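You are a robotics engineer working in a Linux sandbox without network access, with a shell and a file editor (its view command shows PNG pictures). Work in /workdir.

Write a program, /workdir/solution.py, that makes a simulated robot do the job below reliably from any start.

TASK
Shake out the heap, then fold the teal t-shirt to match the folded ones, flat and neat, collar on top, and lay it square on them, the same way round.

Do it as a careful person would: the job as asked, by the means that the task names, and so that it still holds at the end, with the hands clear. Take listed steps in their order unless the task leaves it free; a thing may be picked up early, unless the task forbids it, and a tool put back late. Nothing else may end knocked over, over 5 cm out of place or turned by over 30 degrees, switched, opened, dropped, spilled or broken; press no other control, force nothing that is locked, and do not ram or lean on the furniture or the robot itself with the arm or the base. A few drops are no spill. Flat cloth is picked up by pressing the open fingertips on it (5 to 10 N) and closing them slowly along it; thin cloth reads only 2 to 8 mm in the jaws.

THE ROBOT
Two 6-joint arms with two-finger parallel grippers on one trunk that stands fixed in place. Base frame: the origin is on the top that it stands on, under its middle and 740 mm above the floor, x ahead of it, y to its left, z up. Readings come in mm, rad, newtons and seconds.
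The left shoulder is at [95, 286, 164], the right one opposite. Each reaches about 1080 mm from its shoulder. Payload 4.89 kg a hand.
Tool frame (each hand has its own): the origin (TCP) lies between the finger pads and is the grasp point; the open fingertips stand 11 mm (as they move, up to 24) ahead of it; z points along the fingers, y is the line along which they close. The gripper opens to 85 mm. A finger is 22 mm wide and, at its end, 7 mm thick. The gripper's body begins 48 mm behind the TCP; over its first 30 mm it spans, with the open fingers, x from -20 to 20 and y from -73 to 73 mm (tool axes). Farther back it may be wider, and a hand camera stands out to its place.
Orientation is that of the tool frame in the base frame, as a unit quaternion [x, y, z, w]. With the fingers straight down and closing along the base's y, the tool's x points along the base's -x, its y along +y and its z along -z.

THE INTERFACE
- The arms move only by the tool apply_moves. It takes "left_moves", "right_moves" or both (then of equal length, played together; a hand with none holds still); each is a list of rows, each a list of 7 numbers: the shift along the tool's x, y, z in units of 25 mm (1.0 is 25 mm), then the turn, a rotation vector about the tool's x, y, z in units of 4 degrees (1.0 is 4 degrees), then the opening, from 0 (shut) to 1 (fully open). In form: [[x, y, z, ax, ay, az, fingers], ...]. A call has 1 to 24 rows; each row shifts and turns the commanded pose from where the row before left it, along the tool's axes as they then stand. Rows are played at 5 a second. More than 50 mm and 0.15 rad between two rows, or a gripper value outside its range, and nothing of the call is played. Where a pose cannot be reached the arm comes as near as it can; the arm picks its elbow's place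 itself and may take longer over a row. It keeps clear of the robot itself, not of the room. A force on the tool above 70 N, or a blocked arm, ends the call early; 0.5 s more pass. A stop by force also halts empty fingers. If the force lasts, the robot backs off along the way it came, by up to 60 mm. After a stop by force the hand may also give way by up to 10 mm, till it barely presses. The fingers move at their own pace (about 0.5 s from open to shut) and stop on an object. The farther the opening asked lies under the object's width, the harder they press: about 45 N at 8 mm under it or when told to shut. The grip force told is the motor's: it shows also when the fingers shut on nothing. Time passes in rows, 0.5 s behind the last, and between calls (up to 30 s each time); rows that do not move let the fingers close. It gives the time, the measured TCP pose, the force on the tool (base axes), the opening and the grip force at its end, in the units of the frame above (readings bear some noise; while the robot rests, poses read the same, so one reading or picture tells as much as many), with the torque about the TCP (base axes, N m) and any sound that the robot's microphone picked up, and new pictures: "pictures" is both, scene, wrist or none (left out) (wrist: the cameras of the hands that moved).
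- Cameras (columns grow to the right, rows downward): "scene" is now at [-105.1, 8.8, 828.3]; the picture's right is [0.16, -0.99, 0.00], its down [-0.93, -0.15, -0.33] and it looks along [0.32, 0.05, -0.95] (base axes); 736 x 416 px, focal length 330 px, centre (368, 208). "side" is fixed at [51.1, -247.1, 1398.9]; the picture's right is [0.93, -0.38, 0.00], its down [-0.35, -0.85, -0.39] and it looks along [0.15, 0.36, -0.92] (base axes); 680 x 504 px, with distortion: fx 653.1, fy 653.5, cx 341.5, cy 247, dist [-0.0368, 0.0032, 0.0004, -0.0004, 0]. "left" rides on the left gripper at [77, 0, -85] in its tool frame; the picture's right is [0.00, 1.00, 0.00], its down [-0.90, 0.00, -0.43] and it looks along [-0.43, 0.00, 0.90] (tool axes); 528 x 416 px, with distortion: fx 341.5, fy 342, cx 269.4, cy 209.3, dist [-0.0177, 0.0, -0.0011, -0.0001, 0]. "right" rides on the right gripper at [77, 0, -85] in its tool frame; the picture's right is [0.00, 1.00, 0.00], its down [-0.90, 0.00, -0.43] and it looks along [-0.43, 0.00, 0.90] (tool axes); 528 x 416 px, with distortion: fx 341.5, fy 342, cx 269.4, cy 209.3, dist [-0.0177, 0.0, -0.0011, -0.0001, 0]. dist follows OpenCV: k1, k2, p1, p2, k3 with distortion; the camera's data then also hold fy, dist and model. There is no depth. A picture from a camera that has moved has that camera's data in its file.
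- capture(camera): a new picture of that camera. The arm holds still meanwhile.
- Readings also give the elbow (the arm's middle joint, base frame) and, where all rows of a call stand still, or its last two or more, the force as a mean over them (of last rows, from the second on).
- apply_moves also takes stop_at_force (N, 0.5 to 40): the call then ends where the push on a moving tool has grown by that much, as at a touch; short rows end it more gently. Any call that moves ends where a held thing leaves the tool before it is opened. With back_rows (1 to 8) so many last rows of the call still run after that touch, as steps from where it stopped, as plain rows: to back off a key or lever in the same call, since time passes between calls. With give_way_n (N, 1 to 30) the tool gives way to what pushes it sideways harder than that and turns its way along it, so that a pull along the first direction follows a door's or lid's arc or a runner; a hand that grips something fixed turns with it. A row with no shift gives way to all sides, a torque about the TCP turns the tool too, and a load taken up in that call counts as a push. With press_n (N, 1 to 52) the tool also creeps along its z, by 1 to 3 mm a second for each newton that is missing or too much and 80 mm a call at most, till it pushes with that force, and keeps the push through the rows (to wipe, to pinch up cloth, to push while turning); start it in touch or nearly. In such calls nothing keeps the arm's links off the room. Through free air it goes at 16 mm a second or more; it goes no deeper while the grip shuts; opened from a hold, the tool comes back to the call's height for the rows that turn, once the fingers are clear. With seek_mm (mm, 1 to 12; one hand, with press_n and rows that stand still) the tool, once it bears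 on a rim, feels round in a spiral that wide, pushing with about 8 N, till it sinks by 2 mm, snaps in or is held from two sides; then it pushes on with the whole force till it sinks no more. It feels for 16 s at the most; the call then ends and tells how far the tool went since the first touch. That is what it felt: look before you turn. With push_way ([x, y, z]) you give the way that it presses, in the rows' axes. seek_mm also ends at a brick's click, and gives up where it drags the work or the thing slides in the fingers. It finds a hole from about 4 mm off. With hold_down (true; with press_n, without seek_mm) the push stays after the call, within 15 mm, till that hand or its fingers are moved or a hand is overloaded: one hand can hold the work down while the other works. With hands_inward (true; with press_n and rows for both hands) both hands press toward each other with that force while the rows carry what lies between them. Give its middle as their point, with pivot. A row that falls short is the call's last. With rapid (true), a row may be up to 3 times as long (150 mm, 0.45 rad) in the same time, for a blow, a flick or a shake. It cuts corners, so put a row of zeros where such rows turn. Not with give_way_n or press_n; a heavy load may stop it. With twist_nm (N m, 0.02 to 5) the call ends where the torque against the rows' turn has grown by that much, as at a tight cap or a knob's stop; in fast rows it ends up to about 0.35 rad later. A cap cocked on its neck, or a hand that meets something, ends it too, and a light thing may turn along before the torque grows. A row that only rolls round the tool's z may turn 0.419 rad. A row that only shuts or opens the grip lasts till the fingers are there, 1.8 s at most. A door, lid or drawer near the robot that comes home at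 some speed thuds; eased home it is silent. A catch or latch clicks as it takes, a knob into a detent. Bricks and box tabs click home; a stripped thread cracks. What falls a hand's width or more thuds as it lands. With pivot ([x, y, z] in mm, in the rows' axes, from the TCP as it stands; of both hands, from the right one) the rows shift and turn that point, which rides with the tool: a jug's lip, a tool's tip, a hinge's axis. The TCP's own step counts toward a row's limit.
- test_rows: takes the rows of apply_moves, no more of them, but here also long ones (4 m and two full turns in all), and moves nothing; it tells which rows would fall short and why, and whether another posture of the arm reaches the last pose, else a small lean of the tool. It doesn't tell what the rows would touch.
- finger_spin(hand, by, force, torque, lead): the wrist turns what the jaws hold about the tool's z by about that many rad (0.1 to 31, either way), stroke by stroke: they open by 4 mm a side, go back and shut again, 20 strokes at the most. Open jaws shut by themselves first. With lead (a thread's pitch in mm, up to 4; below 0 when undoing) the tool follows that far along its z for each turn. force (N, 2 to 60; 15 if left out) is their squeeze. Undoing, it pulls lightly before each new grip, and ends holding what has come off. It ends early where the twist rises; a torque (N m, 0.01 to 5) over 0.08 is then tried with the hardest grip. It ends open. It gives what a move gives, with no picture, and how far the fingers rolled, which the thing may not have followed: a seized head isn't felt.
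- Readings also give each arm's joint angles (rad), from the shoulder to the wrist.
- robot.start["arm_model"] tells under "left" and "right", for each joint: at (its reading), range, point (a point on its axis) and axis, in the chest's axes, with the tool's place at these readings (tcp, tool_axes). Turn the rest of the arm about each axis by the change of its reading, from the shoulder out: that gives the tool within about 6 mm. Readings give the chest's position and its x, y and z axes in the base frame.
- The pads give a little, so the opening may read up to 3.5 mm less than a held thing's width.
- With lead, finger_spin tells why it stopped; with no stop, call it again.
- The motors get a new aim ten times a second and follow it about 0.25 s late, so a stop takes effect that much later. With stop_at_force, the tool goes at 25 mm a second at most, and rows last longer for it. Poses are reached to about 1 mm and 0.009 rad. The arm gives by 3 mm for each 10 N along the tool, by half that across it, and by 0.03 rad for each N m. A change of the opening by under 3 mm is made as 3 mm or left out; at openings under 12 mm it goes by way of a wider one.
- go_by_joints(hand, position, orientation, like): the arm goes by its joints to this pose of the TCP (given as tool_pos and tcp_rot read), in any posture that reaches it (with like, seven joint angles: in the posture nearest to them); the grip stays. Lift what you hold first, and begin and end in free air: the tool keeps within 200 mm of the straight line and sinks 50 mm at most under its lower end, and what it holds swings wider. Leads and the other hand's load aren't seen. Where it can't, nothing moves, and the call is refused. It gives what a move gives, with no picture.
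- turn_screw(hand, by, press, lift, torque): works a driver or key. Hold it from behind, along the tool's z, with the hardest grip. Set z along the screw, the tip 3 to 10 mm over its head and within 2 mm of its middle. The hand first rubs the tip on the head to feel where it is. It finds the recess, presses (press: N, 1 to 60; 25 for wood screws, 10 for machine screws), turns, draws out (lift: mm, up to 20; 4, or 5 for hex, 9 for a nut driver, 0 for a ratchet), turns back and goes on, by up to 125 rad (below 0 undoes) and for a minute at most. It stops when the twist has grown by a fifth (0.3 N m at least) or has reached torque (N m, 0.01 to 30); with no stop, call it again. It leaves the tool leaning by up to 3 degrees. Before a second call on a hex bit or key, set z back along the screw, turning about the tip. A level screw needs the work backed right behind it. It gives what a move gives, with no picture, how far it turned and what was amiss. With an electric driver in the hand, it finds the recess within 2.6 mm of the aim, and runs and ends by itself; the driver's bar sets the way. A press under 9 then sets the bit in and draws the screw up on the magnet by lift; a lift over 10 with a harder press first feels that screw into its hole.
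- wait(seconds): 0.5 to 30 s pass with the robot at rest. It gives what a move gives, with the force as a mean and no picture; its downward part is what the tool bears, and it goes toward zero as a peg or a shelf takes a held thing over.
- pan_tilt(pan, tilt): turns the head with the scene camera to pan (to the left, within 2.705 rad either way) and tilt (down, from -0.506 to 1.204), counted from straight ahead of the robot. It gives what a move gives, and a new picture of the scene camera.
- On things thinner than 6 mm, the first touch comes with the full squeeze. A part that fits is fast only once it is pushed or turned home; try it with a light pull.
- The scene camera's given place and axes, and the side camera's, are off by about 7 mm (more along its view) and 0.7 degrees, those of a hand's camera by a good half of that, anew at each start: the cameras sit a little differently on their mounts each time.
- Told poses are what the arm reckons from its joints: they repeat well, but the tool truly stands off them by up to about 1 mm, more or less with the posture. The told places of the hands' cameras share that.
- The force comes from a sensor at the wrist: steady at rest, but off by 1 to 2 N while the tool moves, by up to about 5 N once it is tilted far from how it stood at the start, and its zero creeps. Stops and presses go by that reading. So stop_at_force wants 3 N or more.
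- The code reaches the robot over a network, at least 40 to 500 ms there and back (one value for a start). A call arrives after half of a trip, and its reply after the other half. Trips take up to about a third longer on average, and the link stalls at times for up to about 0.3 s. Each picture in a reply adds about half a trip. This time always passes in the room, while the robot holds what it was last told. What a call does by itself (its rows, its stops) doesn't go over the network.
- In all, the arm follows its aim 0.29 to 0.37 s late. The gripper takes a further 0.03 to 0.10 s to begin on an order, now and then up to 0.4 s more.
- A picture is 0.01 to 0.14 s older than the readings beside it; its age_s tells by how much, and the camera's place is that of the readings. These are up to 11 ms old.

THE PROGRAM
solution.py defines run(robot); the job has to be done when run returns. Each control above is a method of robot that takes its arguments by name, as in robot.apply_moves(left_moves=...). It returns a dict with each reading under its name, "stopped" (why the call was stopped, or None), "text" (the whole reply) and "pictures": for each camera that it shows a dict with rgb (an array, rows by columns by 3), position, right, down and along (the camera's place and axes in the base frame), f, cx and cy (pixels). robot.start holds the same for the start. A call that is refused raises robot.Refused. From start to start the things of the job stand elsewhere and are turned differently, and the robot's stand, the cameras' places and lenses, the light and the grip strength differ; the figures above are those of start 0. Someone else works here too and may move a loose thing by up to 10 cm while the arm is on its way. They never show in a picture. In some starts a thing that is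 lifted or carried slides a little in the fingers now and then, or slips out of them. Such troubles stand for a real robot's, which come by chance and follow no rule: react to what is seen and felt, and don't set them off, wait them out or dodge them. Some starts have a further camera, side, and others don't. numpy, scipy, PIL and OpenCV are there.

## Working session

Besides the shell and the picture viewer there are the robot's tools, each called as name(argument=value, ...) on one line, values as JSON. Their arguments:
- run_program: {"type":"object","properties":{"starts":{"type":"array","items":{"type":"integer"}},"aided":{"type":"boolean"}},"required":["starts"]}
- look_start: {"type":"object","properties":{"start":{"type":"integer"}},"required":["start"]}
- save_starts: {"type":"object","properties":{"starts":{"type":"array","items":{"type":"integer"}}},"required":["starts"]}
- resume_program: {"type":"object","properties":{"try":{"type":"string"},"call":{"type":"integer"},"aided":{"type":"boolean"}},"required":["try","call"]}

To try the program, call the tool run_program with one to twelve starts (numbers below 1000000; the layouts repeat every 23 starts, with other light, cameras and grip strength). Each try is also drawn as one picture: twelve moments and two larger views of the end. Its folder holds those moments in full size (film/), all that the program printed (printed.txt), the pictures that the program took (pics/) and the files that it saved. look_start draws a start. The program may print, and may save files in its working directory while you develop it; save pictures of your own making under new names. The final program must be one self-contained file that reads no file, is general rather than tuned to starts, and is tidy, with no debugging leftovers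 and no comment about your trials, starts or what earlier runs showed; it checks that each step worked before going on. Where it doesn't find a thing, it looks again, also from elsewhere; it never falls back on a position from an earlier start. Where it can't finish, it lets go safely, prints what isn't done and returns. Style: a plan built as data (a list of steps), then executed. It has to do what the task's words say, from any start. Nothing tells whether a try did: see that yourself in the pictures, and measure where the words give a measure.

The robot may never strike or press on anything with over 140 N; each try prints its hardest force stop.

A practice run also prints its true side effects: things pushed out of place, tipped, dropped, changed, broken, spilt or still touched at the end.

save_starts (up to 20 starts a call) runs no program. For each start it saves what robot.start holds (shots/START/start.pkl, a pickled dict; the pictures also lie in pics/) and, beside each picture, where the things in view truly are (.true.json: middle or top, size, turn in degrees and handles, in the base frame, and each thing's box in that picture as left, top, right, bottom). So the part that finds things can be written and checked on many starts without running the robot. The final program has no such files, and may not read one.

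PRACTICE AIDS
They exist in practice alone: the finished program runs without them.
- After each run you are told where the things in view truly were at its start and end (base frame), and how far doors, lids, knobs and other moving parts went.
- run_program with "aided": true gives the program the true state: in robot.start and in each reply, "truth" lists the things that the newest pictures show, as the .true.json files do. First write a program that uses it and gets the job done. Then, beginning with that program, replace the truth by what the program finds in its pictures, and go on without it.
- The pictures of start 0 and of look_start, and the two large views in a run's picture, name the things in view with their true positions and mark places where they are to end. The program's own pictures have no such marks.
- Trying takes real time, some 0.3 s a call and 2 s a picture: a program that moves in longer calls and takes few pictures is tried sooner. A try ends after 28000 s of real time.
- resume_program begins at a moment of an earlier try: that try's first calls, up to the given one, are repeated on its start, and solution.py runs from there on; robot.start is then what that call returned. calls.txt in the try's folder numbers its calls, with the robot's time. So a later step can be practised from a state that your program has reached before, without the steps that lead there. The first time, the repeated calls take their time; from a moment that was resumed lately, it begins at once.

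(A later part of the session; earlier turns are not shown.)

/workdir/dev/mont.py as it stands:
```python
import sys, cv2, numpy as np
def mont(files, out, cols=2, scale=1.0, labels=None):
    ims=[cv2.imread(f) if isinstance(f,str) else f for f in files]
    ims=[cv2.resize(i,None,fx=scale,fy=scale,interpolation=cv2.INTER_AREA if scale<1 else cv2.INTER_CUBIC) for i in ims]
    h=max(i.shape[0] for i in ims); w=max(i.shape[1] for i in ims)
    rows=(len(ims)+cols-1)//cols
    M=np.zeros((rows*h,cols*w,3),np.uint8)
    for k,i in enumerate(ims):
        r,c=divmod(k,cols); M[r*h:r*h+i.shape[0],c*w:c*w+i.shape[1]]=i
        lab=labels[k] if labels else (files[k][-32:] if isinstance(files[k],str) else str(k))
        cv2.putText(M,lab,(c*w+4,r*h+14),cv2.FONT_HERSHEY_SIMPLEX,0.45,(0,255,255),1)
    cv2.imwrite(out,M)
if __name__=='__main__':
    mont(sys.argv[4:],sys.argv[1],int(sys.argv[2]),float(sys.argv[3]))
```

```bash
cd /workdir; cat src/j_job.py
```

```text
# ---------------------------------------------------------------- the job

BODY = np.vstack([resampled(HALF_EDGE[8:11], 12), resampled(HALF_EDGE[8:11] * [1, -1], 12)])
HEM = resampled(np.array([[-234.0, 150.0], [-234.0, -150.0]]), 12)
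SHOULDERS = resampled(np.vstack([HALF_EDGE[4:0:-1], HALF_EDGE[:5] * [1, -1]]), 12)
SHOULDER_ARC, STICKS_OUT = 150.0, 119.0


class Spoilt(Trouble):
    """The shirt lies so that trying the same step again is of no use."""


class Sight:
    """The shirt as it was seen from above."""

    def __init__(self, view, cloth):
        self.view, self.cloth = view, cloth
        self.line, self.depth = outline(cloth), depth_in(cloth)

    def grip_at(self, point):
        """A place for a pinch just inside a point of the outline."""
        return GRID[self.cloth & (norm(GRID - point) < 22)].mean(0)

    def tangent(self, index):
        return unit(self.line[(index + 8) % len(self.line)] - self.line[(index - 8) % len(self.line)])

    def ink(self):
        return area(grown(grown(self.cloth, -8) & self.view.seen & ~self.view.teal & ~self.view.wood, 0))


class Job(Eyes):
    """The steps of the job. Each checks what it began with or left, and raises Trouble where that is amiss."""

    def __init__(self, robot):
        super().__init__(robot)
        self.site = self.lane = self.bed = self.shirt = self.sight = self.holder = None
        self.corners, self.at_corner, self.grabs = [], False, 0

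    # looking

    def cloth_in(self, view, near):
        """The shirt's mask in a view: the teal near a place that is not the pile's."""
        cloths = [blob for blob in blobs(solid(view.hide(self.site.pile_box)) & (self.site.table > -120)) if area(blob) > 2500]
        if not cloths:
            raise Spoilt("the shirt is not seen")
        return max(cloths, key=lambda blob: area(blob & (norm(GRID - near) < 300)) + 0.01 * area(blob))

    def see(self, points, height=4.0):
        """The shirt at the points where it should lie, seen anew unless it has not been touched since."""
        if self.sight is None:
            view = self.look(points, height)
            cloth = self.cloth_in(view, points.mean(0))
            unseen = grown(cloth, 8) & ~view.seen & (self.site.free > 12)
            if area(unseen) > 500:
                view.add(self.look(GRID[unseen].mean(0) + rim(np.array([120, 120]), 60), height).hide(self.site.pile_box))
                cloth = self.cloth_in(view, points.mean(0))
            self.sight = Sight(view, cloth)
        return self.sight

    def measure_pile(self, places):
        for place in places:
            pile = measure_pile(self.look(place + rim(PILE_HALF + 45, 60), PILE_TOP - 5))
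            if pile is not None:
                return pile
        raise Trouble("the pile is not seen")

    # handling

    def holds(self, hand):
        return self.opening[hand] == 0 and self.width(hand) > 1.0

    def check_hold(self, hands):
        if not all(self.holds(hand) for hand in hands):
            raise Trouble("the cloth is not in the fingers")

    def approach(self, poses, opening, others=ASIDE, keep_off=None):
        """Brings the opened hands down to their first poses."""
        self.sight = None
        hover = {hand: (stops[0][0] + HOVER * UP, stops[0][1]) for hand, stops in poses.items()}
        self.travel({**others, **hover}, keep_off=keep_off, opening=dict.fromkeys(poses, opening / 85))
        self.go({hand: stops[:1] for hand, stops in poses.items()})

    def pinch(self, poses, opening=PINCH_OPENING, **options):
        """Pinches the cloth at the first of each hand's poses, and returns the rest of them."""
        if poses is None:
            raise Trouble("the arms have no room to take the cloth there")
        self.approach(poses, opening, **options)
        self.send({hand: [[0] * 6 + [opening / 85]] * 2 + [[0] * 7] for hand in poses}, press_n=PINCH_FORCE)
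        self.check_hold(poses)
        return {hand: stops[1:] for hand, stops in poses.items()}

    def put(self, poses, speed):
        """Carries the cloth through the poses, lets go at the last but one and draws off to the last."""
        self.go({hand: stops[:-1] for hand, stops in poses.items()}, speed=speed)
        self.check_hold(poses)
        self.grip(dict.fromkeys(poses, 0.4))
        self.go({hand: stops[-1:] for hand, stops in poses.items()})

    def plan_held(self, ways, turns=(0.0,)):
        _, poses = plan_ways(list(ways.values()), [turns] * len(ways), tuple(ways), self.keep_off, False, self.postures())
        if poses is None:
            raise Trouble("the arms have no room to carry the cloth there")
        return poses

    def shake(self, hands, stroke):
        swing = {hand: [(self.place(hand) + stroke, self.axes(hand))] for hand in hands}
        if self.track_room(self.lines(swing)) < 0:
            stroke = 80 * UP
        shifts = [stroke, 0 * stroke, -stroke, 0 * stroke] * 2 + [0 * stroke] * 3
        self.send({hand: [[*self.axes(hand).T @ shift / 25, 0, 0, 0, 0] for shift in shifts] for hand in hands}, rapid=True)
        self.check_hold(hands)

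    def let_go(self):
        """Lowers what the hands hold onto the table, opens them and lifts them off it."""
        holding = [hand for hand in HANDS if self.holds(hand) and self.tip(hand)[2] > 150]
        shut = [hand for hand in HANDS if self.opening[hand] < 0.9]
        self.holder = None
        with contextlib.suppress(Trouble):
            if holding:
                middle = np.mean([self.tip(hand)[:2] for hand in holding], 0)
                self.carry({hand: [(at(self.tip(hand)[:2] + self.lane.origin - middle, z), self.yaw(hand), (0, 0))
                                   for z in (self.tip(hand)[2], 90)] for hand in holding}, TURNS_ROUND)
        with contextlib.suppress(Trouble):
            if shut:
                self.sight = None
                self.grip(dict.fromkeys(shut, 0.5))
                self.shift({hand: max(5.0, 150 - self.tip(hand)[2]) * UP for hand in shut})

    # the steps

    def survey(self):
        self.keep_off = None
        self.travel(ASIDE, opening=dict.fromkeys(HANDS, 1.0))
        view = self.head_view((300, 0, 0), 0.0)
        table, rough = find_table(view), find_pile(view.level(PILE_TOP - 5))
        places = ([] if rough is None else [rough.origin]) + [np.array([330.0, y]) for y in (400, -400, 0)]
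        self.site = Site(table, self.measure_pile(places))
        self.keep_off = self.site.pile_rods
        self.lane, self.bed = choose_lane(self.site), choose_bed(self.site)
        if self.lane is None or self.bed is None:
            raise Trouble("no place on the table is fit for folding")

    def take_hold(self):
        """Takes a corner that an earlier step has picked out, or else the middle of the heap."""
        corners, self.corners = self.corners, []
        plans = [self.site.plan([[(at(point, z), yaw, (0, 0)) for z in (6, 200)]], [TURNS_ROUND], (hand,))
                 for hand, point, yaw in corners if self.site.takes_pinch(point, perp(heading(yaw)), PINCH_OPENING)]
        poses = next((poses for _, poses in plans if poses), None)
        self.at_corner = poses is not None
        poses = self.pinch(poses) if poses else self.grab_heap()
        self.holder, = poses
        self.go(poses, speed=400)

    def grab_heap(self):
        self.travel(ASIDE, opening=dict.fromkeys(HANDS, 1.0))
        view = self.head_view((300, 0, 0), 20.0)
        heap = self.cloth_in(view, self.lane.origin)
        depth = np.minimum(depth_in(heap), self.site.free)
        spots = GRID[depth >= min(35.0, 0.7 * depth.max())]
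        order = np.argsort(norm(spots - GRID[heap].mean(0) - min(self.grabs, 2) * 30 * self.dice.normal(size=2)))
        self.grabs += 1
        for spot in spots[order[(np.linspace(0, 1, 12) ** 2 * (len(order) - 1)).astype(int)]]:
            for hand in HANDS:
                _, poses = self.site.plan([[(at(spot, z), -0.8 * SIDE[hand], (0, 0)) for z in (38, 200)]], [TURNS_ROUND], (hand,))
                if poses:
                    self.approach(poses, PINCH_OPENING - 4)
                    self.grip({hand: 0.0})
                    if self.holds(hand):
                        return {hand: poses[hand][1:]}
                    self.grip({hand: PINCH_OPENING / 85})
                    self.send({hand: [[0] * 6 + [PINCH_OPENING / 85]] * 2 + [[0] * 7]}, press_n=PINCH_FORCE)
                    self.check_hold(poses)
                    return {hand: poses[hand][1:]}
        raise Trouble("the arms cannot reach the shirt")

    def take_far_tip(self):
        """Lets the shirt hang from the holding hand and pinches its lowest tip with the other."""
        holder, free = self.holder, OTHER[self.holder]
        way, landing = trail_way(self.lane, holder, -0.8 * SIDE[holder], 500 if self.at_corner else 400)
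        poses = self.plan_held({holder: way}, TURNS_ROUND)[holder]
        self.go({holder: poses[:2]}, speed=450, rest=3)
        self.go({holder: poses[2:]})
        self.check_hold([holder])
        top = self.tip(holder)
        toward = unit(top[:2] - landing)
        keep_off = joined(self.keep_off, (top[None], at(top[:2] - 60 * toward, 40)[None], np.array([45.0])))
        for _ in range(2):
            view = self.look(landing - 20 * toward + rim(np.array([130, 130]), 65), hands=(free,), keep_off=keep_off)
            sight = Sight(view, self.cloth_in(view, landing))
            offsets = sight.line - top[:2]
            clear = sample(depth_in(view.seen), sight.line) > 10
            score = np.where(clear & (offsets @ toward < -50), norm(offsets) + 25 * bends(sight.line, 24.0), -np.inf)
            for _ in range(3):
                tip = sight.line[np.argmax(score)]
                grip, yaw = sight.grip_at(tip), bearing(top[:2] - tip) + np.pi / 2
                turns = [turn for turn in TURNS_ROUND if self.site.takes_pinch(grip, perp(heading(yaw + turn)), PINCH_OPENING)]
                if turns and np.isfinite(score.max()):
                    _, poses = self.site.plan([[(at(grip, z), yaw, (0, 0)) for z in (6, 130)]], [turns], (free,), self.postures())
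                    if poses:
                        return self.pinch(poses, others={}, keep_off=keep_off)
                score = np.where(norm(sight.line - tip) < 30, -np.inf, score)
        raise Trouble("no tip of the shirt can be taken")

    def find_corners(self):
        """Goes from tip to tip until the hands hold two opposite corners."""
        if not self.at_corner:
            lift = self.take_far_tip()
            self.grip({self.holder: 1.0})
            self.go(lift, speed=300)
            self.travel({self.holder: ASIDE[self.holder]})
            self.holder, self.at_corner = OTHER[self.holder], True
        self.go(self.take_far_tip(), speed=300)

    def lay_open(self):
        ways = {hand: opening_way(self.lane, SIDE[hand], self.yaw(hand)) for hand in HANDS}
        poses = self.plan_held(ways, TURNS_ROUND)
        self.go({hand: stops[:1] for hand, stops in poses.items()}, speed=350)
        self.put({hand: stops[1:] for hand, stops in poses.items()}, 240)

    def pick_corners(self, sight):
        """Picks out corners from which the shirt will hang with its front the right way."""
        local = self.lane.local(sight.line)
        near = local[local[:, 0] < local[:, 0].min() + 60]
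        if np.ptp(near[:, 1]) > 290 and np.ptp(local[:, 0]) > 270:
            crossed, way = sight.ink() > 300, -1
        else:
            crossed, way = area(sight.view.purple & sight.cloth) < 1500, 1
        points = {side: sight.line[np.argmax(local @ [way, side])] for side in (1, -1)}
        neck = sight.line[find_neck(sight.line)[0]]
        self.corners = [(hand, sight.grip_at(points[side]), self.lane.angle)
                        for side in sorted(points, key=lambda side: -norm(points[side] - neck))
                        for hand in HANDS if (SIDE[hand] != side) == crossed]

    def shake_out(self):
        """Takes the shirt by its shoulders, shakes it and lays it face down."""
        sight = self.see(self.lane(resampled(np.vstack([LANE_EDGE, LANE_EDGE[:1]]), 70) * 1.15))
        printed = find_print(sight.view, sight.cloth)
        neck, sureness = find_neck(sight.line, printed) if printed else (0, -1.0)
        if sureness < -0.5:
            self.pick_corners(sight)
            raise Spoilt("the shoulders do not show")
        self.lay_by_shoulders(sight, neck, -1, SHOULDER_ARC)

    def lay_by_shoulders(self, sight, neck, sense, arc):
        for arc in (arc, arc - 18, arc - 36):
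            spots = [(neck + side * sense * int(arc / CELL)) % len(sight.line) for side in (1, -1)]
            grips = [sight.line[spot] + 8 * perp(sight.tangent(spot)) for spot in spots]
            if all(self.site.takes_pinch(grip, perp(sight.tangent(spot)), PINCH_OPENING) for grip, spot in zip(grips, spots)):
                half_span = min(0.94 * arc, norm(grips[0] - grips[1]) / 2 + 8)
                ways, turns, hands = shoulder_ways(self.site, grips, [bearing(sight.tangent(spot)) for spot in spots], self.bed, half_span)
                _, poses = self.site.plan(ways, turns, hands)
                if poses:
                    break
        else:
            self.pick_corners(sight)
            raise Spoilt("the shoulders cannot be taken")
        poses = self.pinch(poses)
        self.go({hand: stops[:-BED_STATIONS] for hand, stops in poses.items()}, speed=350)
        self.check_hold(HANDS)
        self.shake(HANDS, at(90 * self.bed.axes[0], 30))
        self.shift({hand: at(36 * SIDE[hand] * self.bed.axes[1], 0) for hand in HANDS}, stop_at_force=3, speed=40)
        self.check_hold(HANDS)
        half_span = norm(self.tip("left") - self.tip("right")) / 2 - 3
        laid = {}
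        for hand, way in zip(HANDS, ways):
            planned = way[-BED_STATIONS:]
            actual = bed_way(self.site, self.bed, SIDE[hand], 0.0, half_span)
            laid[hand] = [(place + new[0] - old[0], axes) for (place, axes), new, old in zip(poses[hand][-BED_STATIONS:], actual, planned)]
        self.put(laid, 240)
        self.shirt = self.bed

    def borne(self, points):
        return points[sample(self.site.free, self.shirt(points)) > 8]

    def see_shirt(self, shape, height=4.0):
        points = self.shirt(resampled(np.vstack([shape, shape[:1]]), 70))
        return self.see(points[sample(self.site.table, points) > -40], height)

    def check_flat(self):
        sight = self.see_shirt(EDGE * 1.06)
        for _ in range(2):
            model = self.borne(np.vstack([BODY, HEM, SHOULDERS]))
            self.shirt, misses = fit_edge(sight.depth, model, self.shirt, 10.0)
        if np.percentile(np.abs(misses), 85) > 22 or sight.ink() > 300:
            raise Spoilt("the shirt does not lie flat")

    def loose_grips(self, sight, side):
        """For the upper and the lower part of one side, where it sticks out beyond its fold: places to take it, best first."""
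        local, found = self.shirt.local(sight.line) * [1, side], []
        for region, slant in ((local[:, 0] > -70, 0.15), (local[:, 0] <= -70, -0.25)):
            score, grips = np.where(region & (local[:, 1] > STICKS_OUT), local @ [slant, 1], -np.inf), []
            while np.isfinite(score.max()) and len(grips) < 4:
                point = sight.line[np.argmax(score)]
                grip = sight.grip_at(point)
                if self.site.takes_pinch(grip, self.shirt.axes[1], PINCH_OPENING):
                    grips.append(self.shirt.local(grip) * [1, side])
                score = np.where(norm(sight.line - point) < 25, -np.inf, score)
            if grips:
                found.append(grips)
        return found

    def fold_side(self, side):
        for attempt in range(3):
            found = self.loose_grips(self.see_shirt(EDGE * [1.06, 0.9], 8.0), side)
            if not found:
                return
            pairs = sorted(itertools.product(*map(enumerate, found)), key=lambda pair: sum(rank for rank, _ in pair))
            options = [[grip for _, grip in pair] for pair in pairs[:6]] + [[grip] for grips in found for grip in grips[:2]]
            plans = (self.site.plan(*side_ways(self.shirt, side, grips))[1] for grips in options)
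            self.put(self.pinch(next((poses for poses in plans if poses), None)), 140)

    def fold_half(self):
        sight = self.see_shirt(CORNERS * [250, 130], 8.0)
        local = self.shirt.local(sight.line)
        lower = local[(local[:, 0] > -215) & (local[:, 0] < -150)]
        hems = [local[(abs(local[:, 1] - across) < 12) & (local[:, 0] < 0)] for across in (lower[:, 1].max() - 22, lower[:, 1].min() + 22)]
        if not len(lower) or not all(map(len, hems)):
            raise Spoilt("the hem is not where it should be")
        grips = np.array([hem.mean(0) + [9, 0] for hem in hems])
        back = overhang(self.site, self.shirt)
        top = 234.0 if back else local[:, 0].max()
        poses = self.pinch(self.site.plan(*half_ways(self.shirt, grips, top, back))[1])
        if back:
            self.go({hand: stops[:1] for hand, stops in poses.items()}, speed=120)
            for hand in HANDS:
                self.view(hand)
            self.head_view((300, 0, 0))
            poses = {hand: stops[1:] for hand, stops in poses.items()}
        self.put(poses, 160)
        self.shirt = Frame(self.shirt([-back, 0]), self.shirt.angle)

    def stack(self):
        self.site = Site(self.site.table, self.measure_pile([self.site.pile.origin]))
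        self.keep_off = self.site.pile_rods
        sight = self.see_shirt(CORNERS * [150, 140] + [117, 0], 14.0)
        middle, misses = fit_edge(sight.depth, rim(np.array([117.0, 107.0]), 10), Frame(self.shirt([117, 0]), self.shirt.angle))
        local = middle.local(sight.line)
        fold, top = (np.median(local[(abs(local[:, 1]) < 80) & (end * local[:, 0] > 0), 0]) for end in (-1, 1))
        ways, turns = stack_ways(Frame(middle([fold, 0]), middle.angle), Frame(self.site.pile([119, 0]), self.site.pile.angle), 238)
        poses = self.pinch(self.site.plan(ways, turns)[1], STACK_OPENING)
        self.go({hand: stops[:-5] for hand, stops in poses.items()}, speed=180)
        self.put({hand: stops[-5:] for hand, stops in poses.items()}, 120)

    def check_stack(self):
        view = self.look(self.site.pile(rim(PILE_HALF + 45, 60)), PILE_TOP + 15)

    def clear(self):
        self.travel(REST, opening=dict.fromkeys(HANDS, 1.0))


Step = collections.namedtuple("Step", "name action tries back")
PLAN = [
    Step("survey the table", Job.survey, 3, "survey the table"),
    Step("take hold of the shirt", Job.take_hold, 3, "survey the table"),
    Step("find two corners", Job.find_corners, 1, "take hold of the shirt"),
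    Step("lay it half open", Job.lay_open, 1, "take hold of the shirt"),
    Step("shake it out and lay it face down", Job.shake_out, 2, "take hold of the shirt"),
    Step("check that it lies flat", Job.check_flat, 2, "take hold of the shirt"),
    Step("fold the right side in", lambda job: job.fold_side(-1), 3, "take hold of the shirt"),
    Step("fold the left side in", lambda job: job.fold_side(1), 3, "take hold of the shirt"),
    Step("fold it in half", Job.fold_half, 3, "take hold of the shirt"),
    Step("lay it on the pile", Job.stack, 3, "take hold of the shirt"),
    Step("check it on the pile", Job.check_stack, 3, "take hold of the shirt"),
]
TIME_LIMIT, MOST_TROUBLES = 1200.0, 40


def run(robot):
    job, names = Job(robot), [step.name for step in PLAN]
    index, tries, troubles = 0, 0, 0
    while index < len(PLAN) and troubles < MOST_TROUBLES and job.now["clock"] < TIME_LIMIT:
        step = PLAN[index]
        try:
            step.action(job)
            index, tries = index + 1, 0
        except Trouble as trouble:
            print(f"{step.name}: {trouble}")
            job.let_go()
            tries, troubles = tries + 1, troubles + 1
            if isinstance(trouble, Spoilt) or tries >= step.tries:
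                index, tries = names.index(step.back), 0
    job.let_go()
    with contextlib.suppress(Trouble):
        job.clear()
    if index < len(PLAN):
        print("Not done: " + "; ".join(names[index:]))
```

```bash
cd /workdir; ls runs | tr '\n' ' '; cat dev/v2.py dev/lib.py dev/t9.py dev/planshow.py dev/t5.py
```

```text
003_start11 004_start11 004_start17 004_start6 005_start11 005_start12 005_start14 005_start16 005_start18 005_start20 005_start21 005_start4 006_start11 006_start12 006_start14 006_start18 006_start4 007_start11 007_start12 007_start14 007_start18 007_start4 008_start11 008_start12 008_start14 008_start18 008_start20 008_start4 009_start11 009_start12 009_start14 009_start18 009_start20 009_start27 009_start34 009_start35 009_start37 009_start4 009_start41 009_start43 010_start37 011_start20 012_start11 012_start12 012_start14 012_start20 012_start34 012_start35 012_start37 012_start4 012_start43 012_start57 012_start58 012_start60 013_start11 013_start12 013_start14 013_start16 013_start18 013_start20 014_start0 014_start1 014_start10 014_start15 014_start17 014_start18 014_start19 014_start2 014_start22 014_start5 014_start6 014_start7 015_start0 015_start1 015_start11 015_start12 015_start13 015_start18 015_start19 015_start2 015_start3 015_start4 015_start6 015_start7 # usage: v2.py cols scale filter rundirs... : wrist views laid flat, with frames, outline and neck
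exec(open('/workdir/dev/lib.py').read())
import os,re
cols,scale,flt=int(sys.argv[1]),float(sys.argv[2]),sys.argv[3]; ims=[];labs=[]; HALF=int(os.environ.get('HALF',300)); ROW=os.environ.get('ROW')
def fr(t): return None if t is None else Frame(t[:2],t[2])
for pat in sys.argv[4:]:
  for d in sorted(glob.glob(pat if pat[0]=='/' else '/workdir/runs/'+pat),key=lambda d:(d.split('start')[0],int(d.split('start')[1]))):
    n0=len(ims)
    for f in sorted(glob.glob(d+'/p[0-9]*.pkl')):
        p=pickle.load(open(f,'rb')); name='<'.join(p['names'])
        if not re.search(flt,name): continue
        F={k:fr(v) for k,v in p['frames'].items()}; pile=fr(p['pile']); step=p['names'][-1]
        onpile='measure_pile' in name or 'check_stack' in name
        z=65. if 'check_stack' in name else 45. if onpile else 14. if step=='stack' else 4.
        v=load(f,z); im=v.rgb[...,::-1].copy(); lab=''
        C=pile if onpile else F['lane'] if step in('shake_out','find_corners','take_hold') else F['shirt']
        if C is None: C=Frame((330,0),0)
        if step=='shake_out':
            m=blobs(solid(v)&~filled(pile(CORNERS*(PILE_HALF+20))))[0]; L=outline(m); pr=find_print(v,m); i,s=find_neck(L,pr); lab=f'{"P" if pr else "-"}{s:.1f}'
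            draw(im,L,(0,255,0)); cv2.circle(im,tuple(px(L[i]).tolist()),3,(0,0,255),-1)
            if pr: draw(im,pr([[234,52],[234,-52],[89,0]]),(255,255,255))
        elif onpile and pile: draw(im,pile(CORNERS*PILE_HALF),(0,255,255))
        elif step=='check_flat': draw(im,C(EDGE),(0,255,255))
        elif step in('fold_side','fold_half','stack','tidy'): draw(im,C(CORNERS*[234,107]),(0,255,255))
        T=p['state'].get('truth') or []
        for t in (T if isinstance(T,list) else T['things']):
            if t['name']=='teal t-shirt':
                for j,P in enumerate(t['own_corners']+[t['neck']]): cv2.drawMarker(im,tuple(px(P).tolist()),[(0,0,255),(0,0,255),(0,255,255),(0,255,255),(255,0,255)][j],cv2.MARKER_CROSS,7,1)
                lab+=f" z{t['top_z']:.0f}"
        a=np.arange(HALF,-HALF,-2/scale); P=C(np.stack(np.meshgrid(a,a,indexing='ij'),-1)); c=((P-CORNER)/CELL).astype(np.float32)
        ims.append(cv2.remap(im,c[...,1],c[...,0],cv2.INTER_LINEAR)); labs.append(d.split('start')[1]+' #'+os.path.basename(f)[1:4].lstrip('0')+' '+step[:9]+' '+lab)
    if ROW:
        del ims[n0+cols:]; del labs[n0+cols:]
        while len(ims)<n0+cols: ims.append(np.zeros((9,9,3),np.uint8)); labs.append('')
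mont(ims,'/workdir/dev/a.png',cols,1,labs)
import glob,sys,pickle,json
sys.path.insert(0,'/workdir/dev')
exec(''.join(open(f).read() for f in sorted(glob.glob('/workdir/src/[a-y]_*.py'))))
PILES = {0: (539.0, 343.0, 25.0), 1: (312.0, 255.0, 102.0), 2: (428.0, 330.0, 32.0), 3: (432.0, 304.0, 36.0), 4: (279.0, 285.0, 88.0), 5: (193.0, 215.0, 87.0), 6: (168.0, -214.0, -101.0), 7: (459.0, 195.0, 27.0), 8: (516.0, 322.0, 38.0), 9: (521.0, 280.0, 58.0), 10: (334.0, 252.0, 72.0), 11: (391.0, 395.0, 98.0), 12: (320.0, 317.0, 77.0), 13: (359.0, 317.0, 79.0), 14: (311.0, 369.0, 66.0), 15: (435.0, 225.0, 52.0), 16: (356.0, 333.0, 96.0), 17: (433.0, 185.0, 43.0), 18: (310.0, 472.0, 111.0), 19: (483.0, 198.0, 49.0), 20: (370.0, 362.0, 115.0), 21: (345.0, 370.0, 66.0), 22: (182.0, -212.0, -98.0)}
def pile_of(n): x,y,a=PILES[n%23]; return Frame((x,y),np.radians(a-90))
from mont import mont
class _R: pass
def load(f,z=4.0):
    p=pickle.load(open(f,'rb')); r=_R(); r.start=p['state']; return View(p,robot_cover(Hands(r),f.split('_')[-1][:-4],p),z)
def px(P): return np.round((np.asarray(P)[...,:2]-CORNER)[...,::-1]/CELL).astype(np.int32)
def draw(im,P,col=(0,0,255),closed=True): cv2.polylines(im,[px(P)],closed,col,1)
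def crop(im,x0,x1,y0,y1):
    (a,b),(c,d)=px([[x0,y0],[x1,y1]]); return im[max(b,0):d,max(a,0):c][::-1,::-1].copy()
def edge(im,m,col): cv2.drawContours(im,cv2.findContours(m.astype(np.uint8),cv2.RETR_LIST,cv2.CHAIN_APPROX_NONE)[0],-1,col,1)
def site_of(n):
    import os
    f=f'/workdir/runs/014_start{n}/p002_scene.pkl'
    if os.path.exists(f): v=load(f,0.)
    else:
        s=pickle.load(open(f'/workdir/shots/{n}/start.pkl','rb')); r=_R(); r.start=s; p=s['pictures']['scene']; v=View(p,robot_cover(Hands(r),'scene',p),0.)
    return v,find_table(v),pile_of(n)
exec(open('/workdir/dev/lib.py').read())
import time
STRIP=rim(np.array([234.,112.]),30)
BODYE=np.vstack([resampled(HALF_EDGE[8:11],30),resampled(HALF_EDGE[8:11]*[1,-1],30)])
SLEEVE=np.vstack([resampled(HALF_EDGE[4:9],30),resampled(HALF_EDGE[4:9]*[1,-1],30)])
SH=np.array([[194,140.],[194,-140]]); HC=np.array([[-225,145.],[-225,-145]])
def frames(site,angles):
    origins=GRID[::3,::3][site.free[::3,::3]>100]; origins=origins[norm(origins-WORK_MIDDLE)<400][:,None]
    outside=-depth_in(filled(EDGE)); found=[]
    for a in angles:
        T=Frame((0,0),a); L=lambda g,P: looked_up(g,origins+T(P))
        lacks=[(25-L(site.table,np.vstack([SH,BODYE])))/15,(-10-L(site.table,[[234,52],[234,-52]]))/15,(0-L(site.table,SLEEVE))/50,
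               (4-L(site.board,STRIP))/10,(5-L(site.board,BODYE))/25,(5-L(site.board,SLEEVE))/120,(20-L(site.board,np.vstack([SH,HC])))/15,
               (15+POST_RADII-looked_up(outside,T.local(POSTS-origins)))/15]
        c=sum(np.maximum(0,l.max(1))**2 for l in lacks)+(norm(origins[:,0]-WORK_MIDDLE)/300)**2
        k=np.argmin(c); found.append((c[k],Frame(origins[k,0],a)))
    return found
for n in map(int,sys.argv[1:]):
    v,table,G=site_of(n); site=Site(table,G); F=frames(site,np.radians(np.arange(-90,91,5)))
    print(n,' '.join('%d:%.1f'%(round(np.degrees(f.angle)),c) for c,f in F if c<25))
    c,bed=min(F,key=lambda e:e[0]); im=v.rgb[...,::-1].copy(); draw(im,bed(EDGE),(0,255,255)); draw(im,G(CORNERS*BOARD_HALF),(0,0,255))
    for P,r in zip(POSTS,POST_RADII): cv2.circle(im,tuple(px(P).tolist()),int(r/2),(255,0,0),1)
    E=[site.plan(*half_ways(bed,HEM_GRIPS,234,0))[0],site.plan([bed_way(site,bed,s,bed.angle+np.pi/2,150) for s in (1,-1)],hands=HANDS)[0]]
    for s in (1,-1): E+=[[round(site.plan(*side_ways(bed,s,g))[0],1) for g in ([SLEEVE_GRIPS[0],CORNER_GRIP],[SLEEVE_GRIPS[0]],[CORNER_GRIP])]]
    E+=[site.plan(*stack_ways(bed,Frame(site.pile([119,0]),site.pile.angle),238))[0]]
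    print('   ',E,flush=True)
    pickle.dump((crop(im,-200,700,-500,500),'%d %.0f %s c%.1f'%(n,np.degrees(bed.angle),bed.origin.astype(int),c)),open(f'/tmp/plan{n}.pkl','wb'))
import sys,pickle; sys.path.insert(0,'/workdir/dev')
from mont import mont
d=[pickle.load(open(f'/tmp/plan{n}.pkl','rb')) for n in sys.argv[1:]]
mont([a for a,b in d],'/workdir/dev/a.png',4,0.9,[b for a,b in d])
exec(open('/workdir/dev/lib.py').read())
import time
def why(site,ways,turns,hands=HANDS,pinch=True):
    idle={hand: inverse(hand, *ASIDE[hand])[0] for hand in HANDS}; opts=[]
    for k,(h,way) in enumerate(zip(hands,ways)):
        o=[]; print([s[0].astype(int).tolist() for s in way])
        for turn,flip in itertools.product(turns[k],(0,np.pi)):
            f=[choices(h,(t,y+turn+flip,l),pinch and i==0,site.pile_rods,ways[1-k][i][0] if len(ways)>1 else ASIDE[OTHER[h]][0]) for i,(t,y,l) in enumerate(way)]
            print(h,round(turn,2),round(flip),[round(float(c.costs.min()),1) if len(c.costs) else 'X' for c in f])
            if all(len(c.costs) for c in f): o.append(f)
        opts.append(o)
    for pair in itertools.product(*opts):
        c,p=best_poses(dict(zip(hands,pair)),idle,44); print(round(c,1),p and passable(p,pinch,idle),end='; ')
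    print()
```

View /workdir/start0/pics/000_side.png

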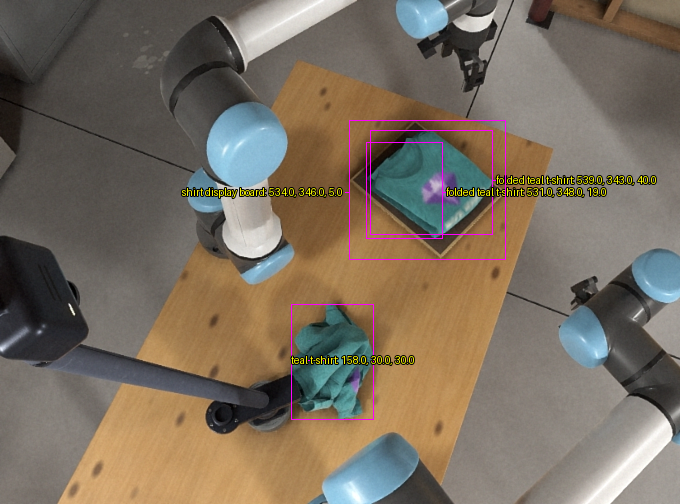

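```bash
cd /workdir; export OMP_NUM_THREADS=1; python3 dev/v2.py 6 0.9 'shake_out|check_flat' '015_*'; ls runs/012_start11 runs/015_start11 | head -80; cat dev/oshow.py
```

```text
runs/012_start11:
calls.txt
film
film.png
log.txt
p005_scene.pkl
p007_scene.pkl
p014_scene.pkl
p016_scene.pkl
p025_left.pkl
p036_left.pkl
p050_left.pkl
p058_right.pkl
p064_scene.pkl
p070_left.pkl
pics
printed.txt
solution.py

runs/015_start11:
calls.txt
film
film.png
log.txt
p002_scene.pkl
p004_left.pkl
p006_scene.pkl
p014_right.pkl
p024_left.pkl
p034_left.pkl
p045_left.pkl
p054_right.pkl
p062_left.pkl
p070_right.pkl
p075_left.pkl
p076_right.pkl
p077_scene.pkl
p082_left.pkl
p084_right.pkl
p093_left.pkl
pics
printed.txt
solution.py
import sys,glob,pickle,cv2,re,os
sys.path.insert(0,'/workdir/dev')
from mont import mont; from util import *
# usage: oshow.py cols res x0,x1,y0,y1 run:calls ...
cols,res=int(sys.argv[1]),float(sys.argv[2]); x0,x1,y0,y1=map(float,sys.argv[3].split(',')); ims=[];labs=[]
for spec in sys.argv[4:]:
    run,calls=spec.split(':')
    for d in sorted(glob.glob('/workdir/runs/'+run)):
        fs=sorted(glob.glob(d+'/p[0-9]*.pkl')); sel=[]
        for c in calls.split(','):
            if c.startswith('-'): sel+=fs[int(c):][:1]; continue
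            m=re.match(r'(\d+)(?:-(\d+))?([a-z]*)',c); a=int(m[1]); b=int(m[2] or a)
            sel+=[f for f in fs if a<=int(os.path.basename(f)[1:4])<=b and m[3] in os.path.basename(f)[4:]]
        for f in sel:
            p=pickle.load(open(f,'rb')); im=ortho(p,float(os.environ.get('Z',5)),x0,x1,y0,y1,res)
            T=p['state'].get('truth') or []
            for t in (T if isinstance(T,list) else T['things']):
                if t['name']=='teal t-shirt':
                    for k,P in enumerate(t['own_corners']+[t['neck']]):
                        cv2.drawMarker(im,(int((y1-P[1])/res),int((x1-P[0])/res)),[(0,0,255),(0,0,255),(0,255,255),(0,255,255),(255,0,255)][k],cv2.MARKER_CROSS,10,1)
            ims.append(im); labs.append(os.path.basename(d)+' '+os.path.basename(f)[1:-4])
mont(ims,'/workdir/dev/a.png',cols,1,labs)
```

View /workdir/dev/a.png

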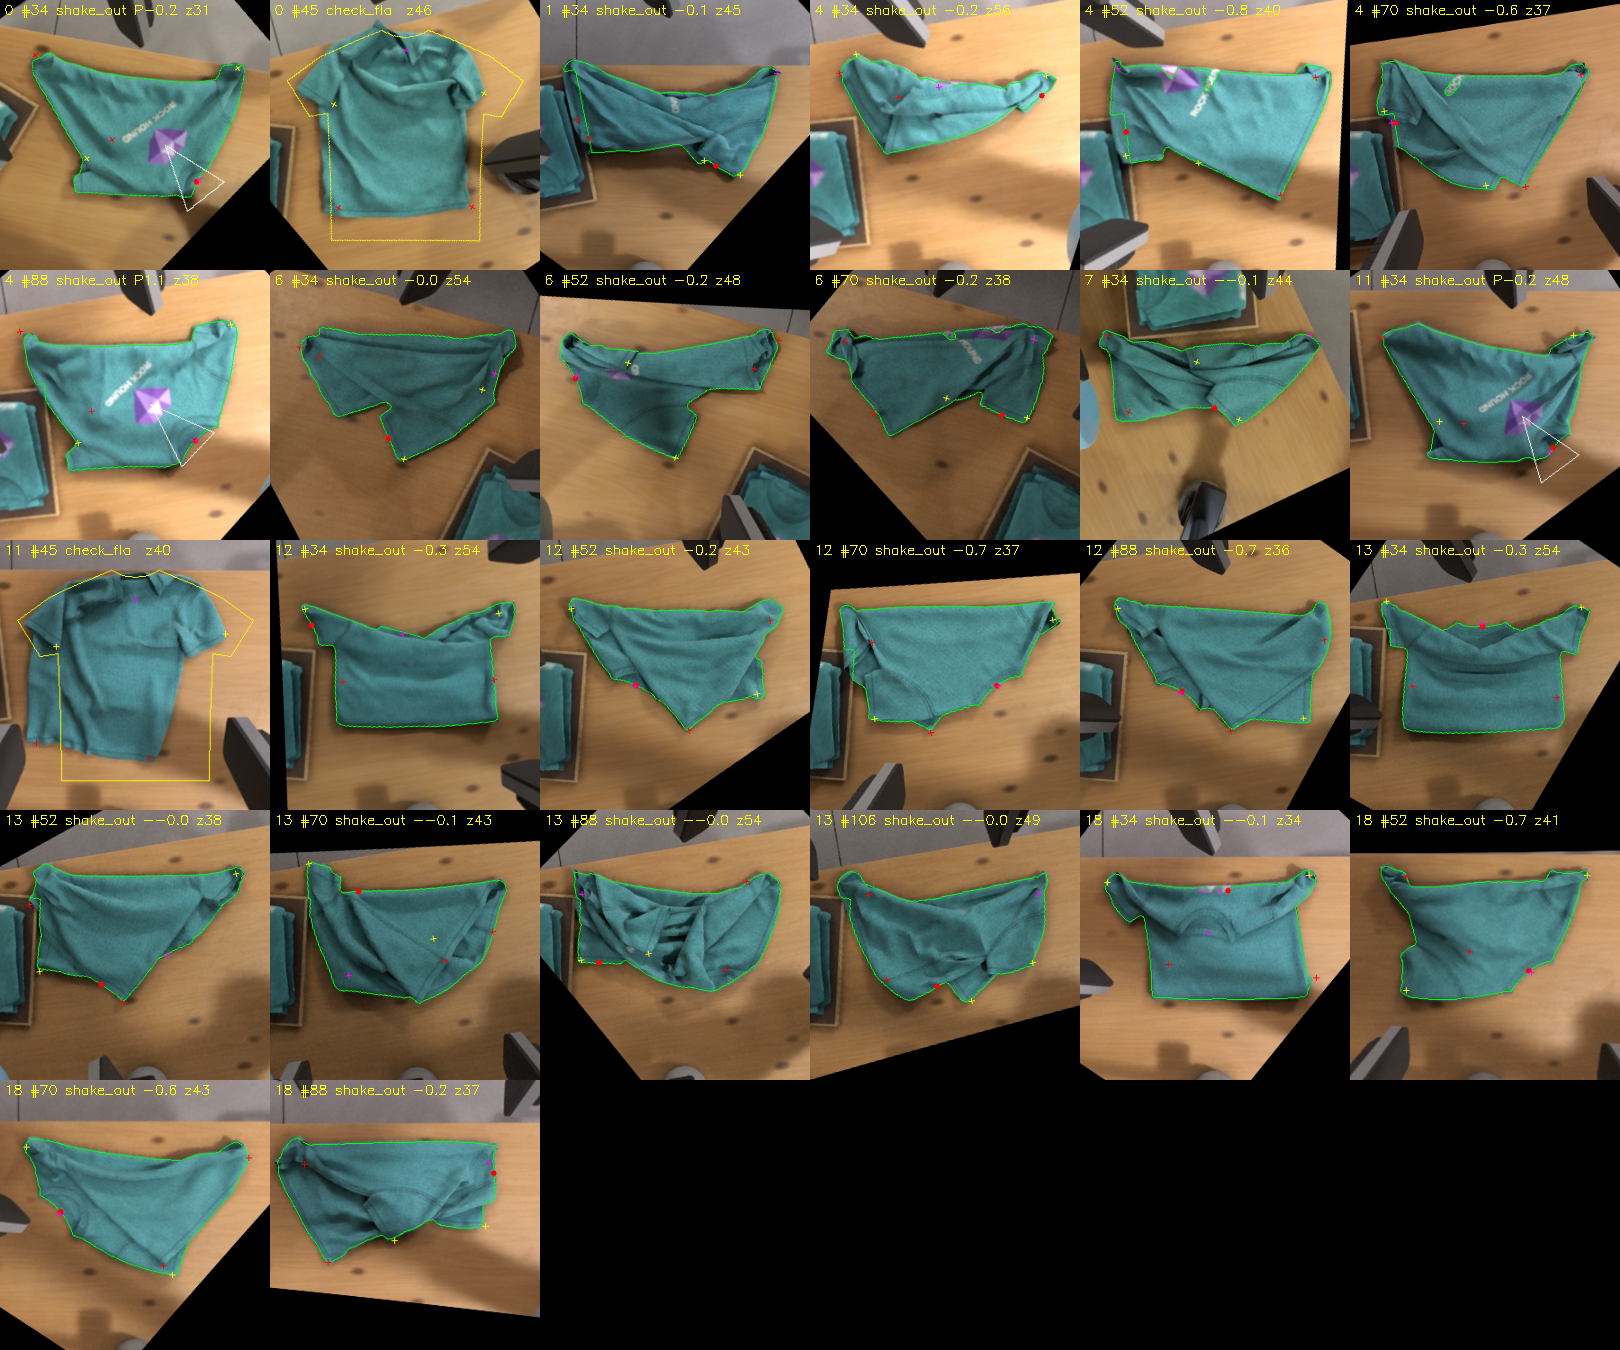

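```bash
cd /workdir; export OMP_NUM_THREADS=1; ls /tmp/plan*.pkl; (python3 dev/t9.py 0 7 10 15 17 6 > /tmp/o1 &  python3 dev/t9.py 19 1 5 9 22 3 > /tmp/o2; wait); cat /tmp/o1 /tmp/o2; python3 dev/planshow.py 0 3 9 7 19 15 17 10 1 5 6 22
```

```text
/tmp/plan0.pkl
/tmp/plan1.pkl
/tmp/plan10.pkl
/tmp/plan11.pkl
/tmp/plan12.pkl
/tmp/plan13.pkl
/tmp/plan14.pkl
/tmp/plan15.pkl
/tmp/plan16.pkl
/tmp/plan17.pkl
/tmp/plan18.pkl
/tmp/plan19.pkl
/tmp/plan2.pkl
/tmp/plan20.pkl
/tmp/plan21.pkl
/tmp/plan22.pkl
/tmp/plan3.pkl
/tmp/plan4.pkl
/tmp/plan5.pkl
/tmp/plan6.pkl
/tmp/plan7.pkl
/tmp/plan8.pkl
/tmp/plan9.pkl
0 -90:6.3 -85:3.3 -80:2.0 -75:1.9 -70:1.9 -65:1.9 -60:1.9 -55:1.9 -50:1.8 -45:1.8 -40:1.9 -35:2.0 -30:1.7 -25:1.5 -20:3.3 -15:3.5 -10:3.5 -5:3.9 0:4.6 5:6.0 10:8.2 15:10.6 20:8.8 25:6.8 30:6.5 35:6.7 40:7.8 45:7.6 50:5.7 55:6.7 60:7.3 65:7.4 70:7.0 75:5.5 80:3.6 85:2.4 90:1.6
    [np.float64(5.668388806367824), 1.052571716583291, [np.float64(7.0), 0.8, np.float64(3.1)], [100.0, 0.0, 100.0], 4.450571685029442]
7 -85:21.7 -80:12.1 -75:6.7 -70:5.0 -65:3.9 -60:4.9 -55:5.7 -50:8.0 -45:12.2 -40:19.4 -35:19.7 -30:21.4 -25:24.4 -5:21.6 0:18.1 5:17.5 10:15.6 15:12.9 20:12.4 25:12.8 30:13.8 35:14.0 40:11.5 45:10.0 50:10.9 55:15.6 60:22.2 90:22.4
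    [np.float64(3.4580832532077004), 100.0, [np.float64(2.0), 0.5, np.float64(1.3)], [np.float64(2.4), 0.2, np.float64(1.7)], 4.137724212695122]
10 0:21.7 5:19.6 10:19.9 15:19.1 20:18.3 25:17.4 30:16.6 35:16.9 40:14.5 45:12.8 50:15.4 55:22.1
    [100.0, 100.0, [np.float64(2.9), 0.0, np.float64(2.9)], [100.0, 0.0, 100.0], 4.808998398316278]
15 -75:18.7 -70:13.8 -65:10.5 -60:8.9 -55:8.2 -50:7.9 -45:8.2 -40:10.1 -35:15.5 -10:23.5 -5:18.3 0:14.9 5:11.5 10:9.9 15:9.9 20:10.8 25:11.3 30:12.9 35:11.9 40:9.1 45:7.3 50:7.5 55:10.5 60:14.9 65:21.1
    [np.float64(4.607317505539831), 100.0, [np.float64(3.0), 0.0, np.float64(2.8)], [100.0, 0.0, np.float64(4.7)], 3.867064618287348]
17 -75:20.2 -70:16.4 -65:14.2 -60:12.6 -55:11.4 -50:11.6 -45:16.6 -40:24.9 0:23.9 5:22.2 10:19.6 15:16.2 20:14.4 25:14.4 30:13.7 35:13.3 40:10.6 45:9.2 50:11.2 55:15.9 60:23.1
    [100.0, 100.0, [np.float64(3.3), 0.2, np.float64(3.0)], [100.0, 0.0, 100.0], 4.178343968955661]
6 -90:0.2 -85:0.2 -80:0.2 -75:0.4 -70:1.0 -65:1.8 -60:2.0 -55:2.1 -50:2.1 -45:2.1 -40:2.1 -35:2.0 -30:1.8 -25:0.9 -20:0.2 -15:0.1 -10:0.0 -5:0.1 0:0.1 5:0.1 10:0.2 15:0.2 20:0.3 25:0.3 30:0.3 35:0.4 40:0.4 45:0.4 50:0.4 55:1.0 60:2.1 65:2.0 70:2.0 75:2.0 80:0.8 85:0.2 90:0.3
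    [np.float64(3.2029963559556034), 0.0, [np.float64(2.0), 0.0, np.float64(1.9)], [np.float64(2.7), 0.0, np.float64(2.3)], 100.0]
19 -85:14.7 -80:9.8 -75:6.3 -70:4.9 -65:4.3 -60:4.3 -55:4.3 -50:4.6 -45:6.2 -40:11.3 -35:16.1 -30:20.1 -5:23.2 0:19.9 5:19.2 10:17.4 15:14.5 20:13.3 25:13.0 30:14.1 35:14.4 40:11.7 45:9.6 50:9.6 55:12.7 60:17.9 65:22.7 85:24.1 90:14.7
    [np.float64(3.391980423487496), 100.0, [np.float64(2.1), 0.6, np.float64(1.4)], [np.float64(2.8), 0.2, np.float64(1.5)], 3.240768777943835]
1 -90:0.6 -85:2.1 -80:2.3 -75:3.0 -70:5.2 -65:7.8 -60:7.3 -55:5.0 -50:2.5 -45:1.1 -40:0.6 -35:0.6 -30:0.8 -25:0.8 -20:1.1 -15:1.2 -10:1.8 -5:2.0 0:2.5 5:2.6 10:2.8 15:2.7 20:2.3 25:1.8 30:1.7 35:2.1 40:2.1 45:2.1 50:2.2 55:2.2 60:2.2 65:2.4 70:2.8 75:3.3 80:3.5 85:3.7 90:1.7
    [np.float64(2.310147133756698), 100.0, [np.float64(5.5), 1.6, np.float64(3.0)], [100.0, 3.0, np.float64(3.2)], 2.874449893909423]
5 -90:0.3 -85:1.2 -80:2.2 -75:2.8 -70:3.5 -65:3.5 -60:2.8 -55:1.3 -50:0.5 -45:0.5 -40:0.5 -35:0.4 -30:0.4 -25:0.3 -20:0.3 -15:0.2 -10:0.2 -5:0.1 0:0.1 5:0.9 10:1.0 15:0.7 20:0.9 25:1.4 30:2.1 35:2.2 40:2.2 45:2.2 50:2.2 55:2.2 60:2.2 65:2.2 70:2.3 75:2.4 80:1.6 85:1.2 90:0.5
    [np.float64(3.260244415775103), 0.0, [np.float64(3.3), 0.0, np.float64(3.3)], [np.float64(2.8), 0.0, np.float64(1.7)], 2.9747885566780057]
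9 -90:11.6 -85:9.8 -80:4.4 -75:2.7 -70:2.1 -65:1.9 -60:1.9 -55:1.9 -50:1.8 -45:1.9 -40:2.0 -35:2.3 -30:3.1 -25:8.4 -20:18.3 -15:21.7 -10:21.2 -5:19.0 0:15.8 5:12.8 10:11.0 15:11.2 20:12.2 25:12.4 30:13.6 35:13.7 40:10.8 45:8.3 50:6.8 55:6.4 60:7.9 65:9.6 70:12.2 75:14.6 80:16.2 85:16.4 90:11.2
    [np.float64(4.396380486103629), 1.7197441223211527, [np.float64(1.9), 0.4, np.float64(1.2)], [np.float64(3.0), 0.1, np.float64(2.3)], 2.6999999999999997]
22 -90:0.2 -85:0.3 -80:0.3 -75:0.5 -70:1.1 -65:2.1 -60:2.1 -55:2.1 -50:2.1 -45:2.1 -40:2.1 -35:2.1 -30:2.0 -25:1.2 -20:0.4 -15:0.1 -10:0.1 -5:0.1 0:0.1 5:0.2 10:0.2 15:0.2 20:0.3 25:0.3 30:0.4 35:0.4 40:0.4 45:0.4 50:0.5 55:1.0 60:2.2 65:2.1 70:2.1 75:2.0 80:0.9 85:0.3 90:0.3
    [np.float64(3.255443246348087), 0.24273873994087372, [np.float64(2.2), 0.0, np.float64(2.3)], [np.float64(2.6), 0.0, np.float64(2.3)], 100.0]
3 -90:19.0 -85:16.0 -80:13.7 -75:9.9 -70:6.7 -65:4.0 -60:2.2 -55:1.9 -50:2.0 -45:2.3 -40:3.2 -35:3.8 -30:6.5 -25:12.7 -20:19.8 -15:22.7 -10:22.1 -5:21.9 0:18.6 5:17.5 10:16.0 15:13.8 20:12.6 25:12.5 30:13.3 35:12.9 40:10.3 45:8.0 50:6.5 55:8.6 60:12.0 65:16.6 70:20.7 75:22.7 80:24.9 85:24.5 90:22.6
    [np.float64(3.8633209877812074), 100.0, [np.float64(2.0), 0.0, np.float64(1.6)], [np.float64(2.4), 0.0, np.float64(2.0)], 5.006080794977786]
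```

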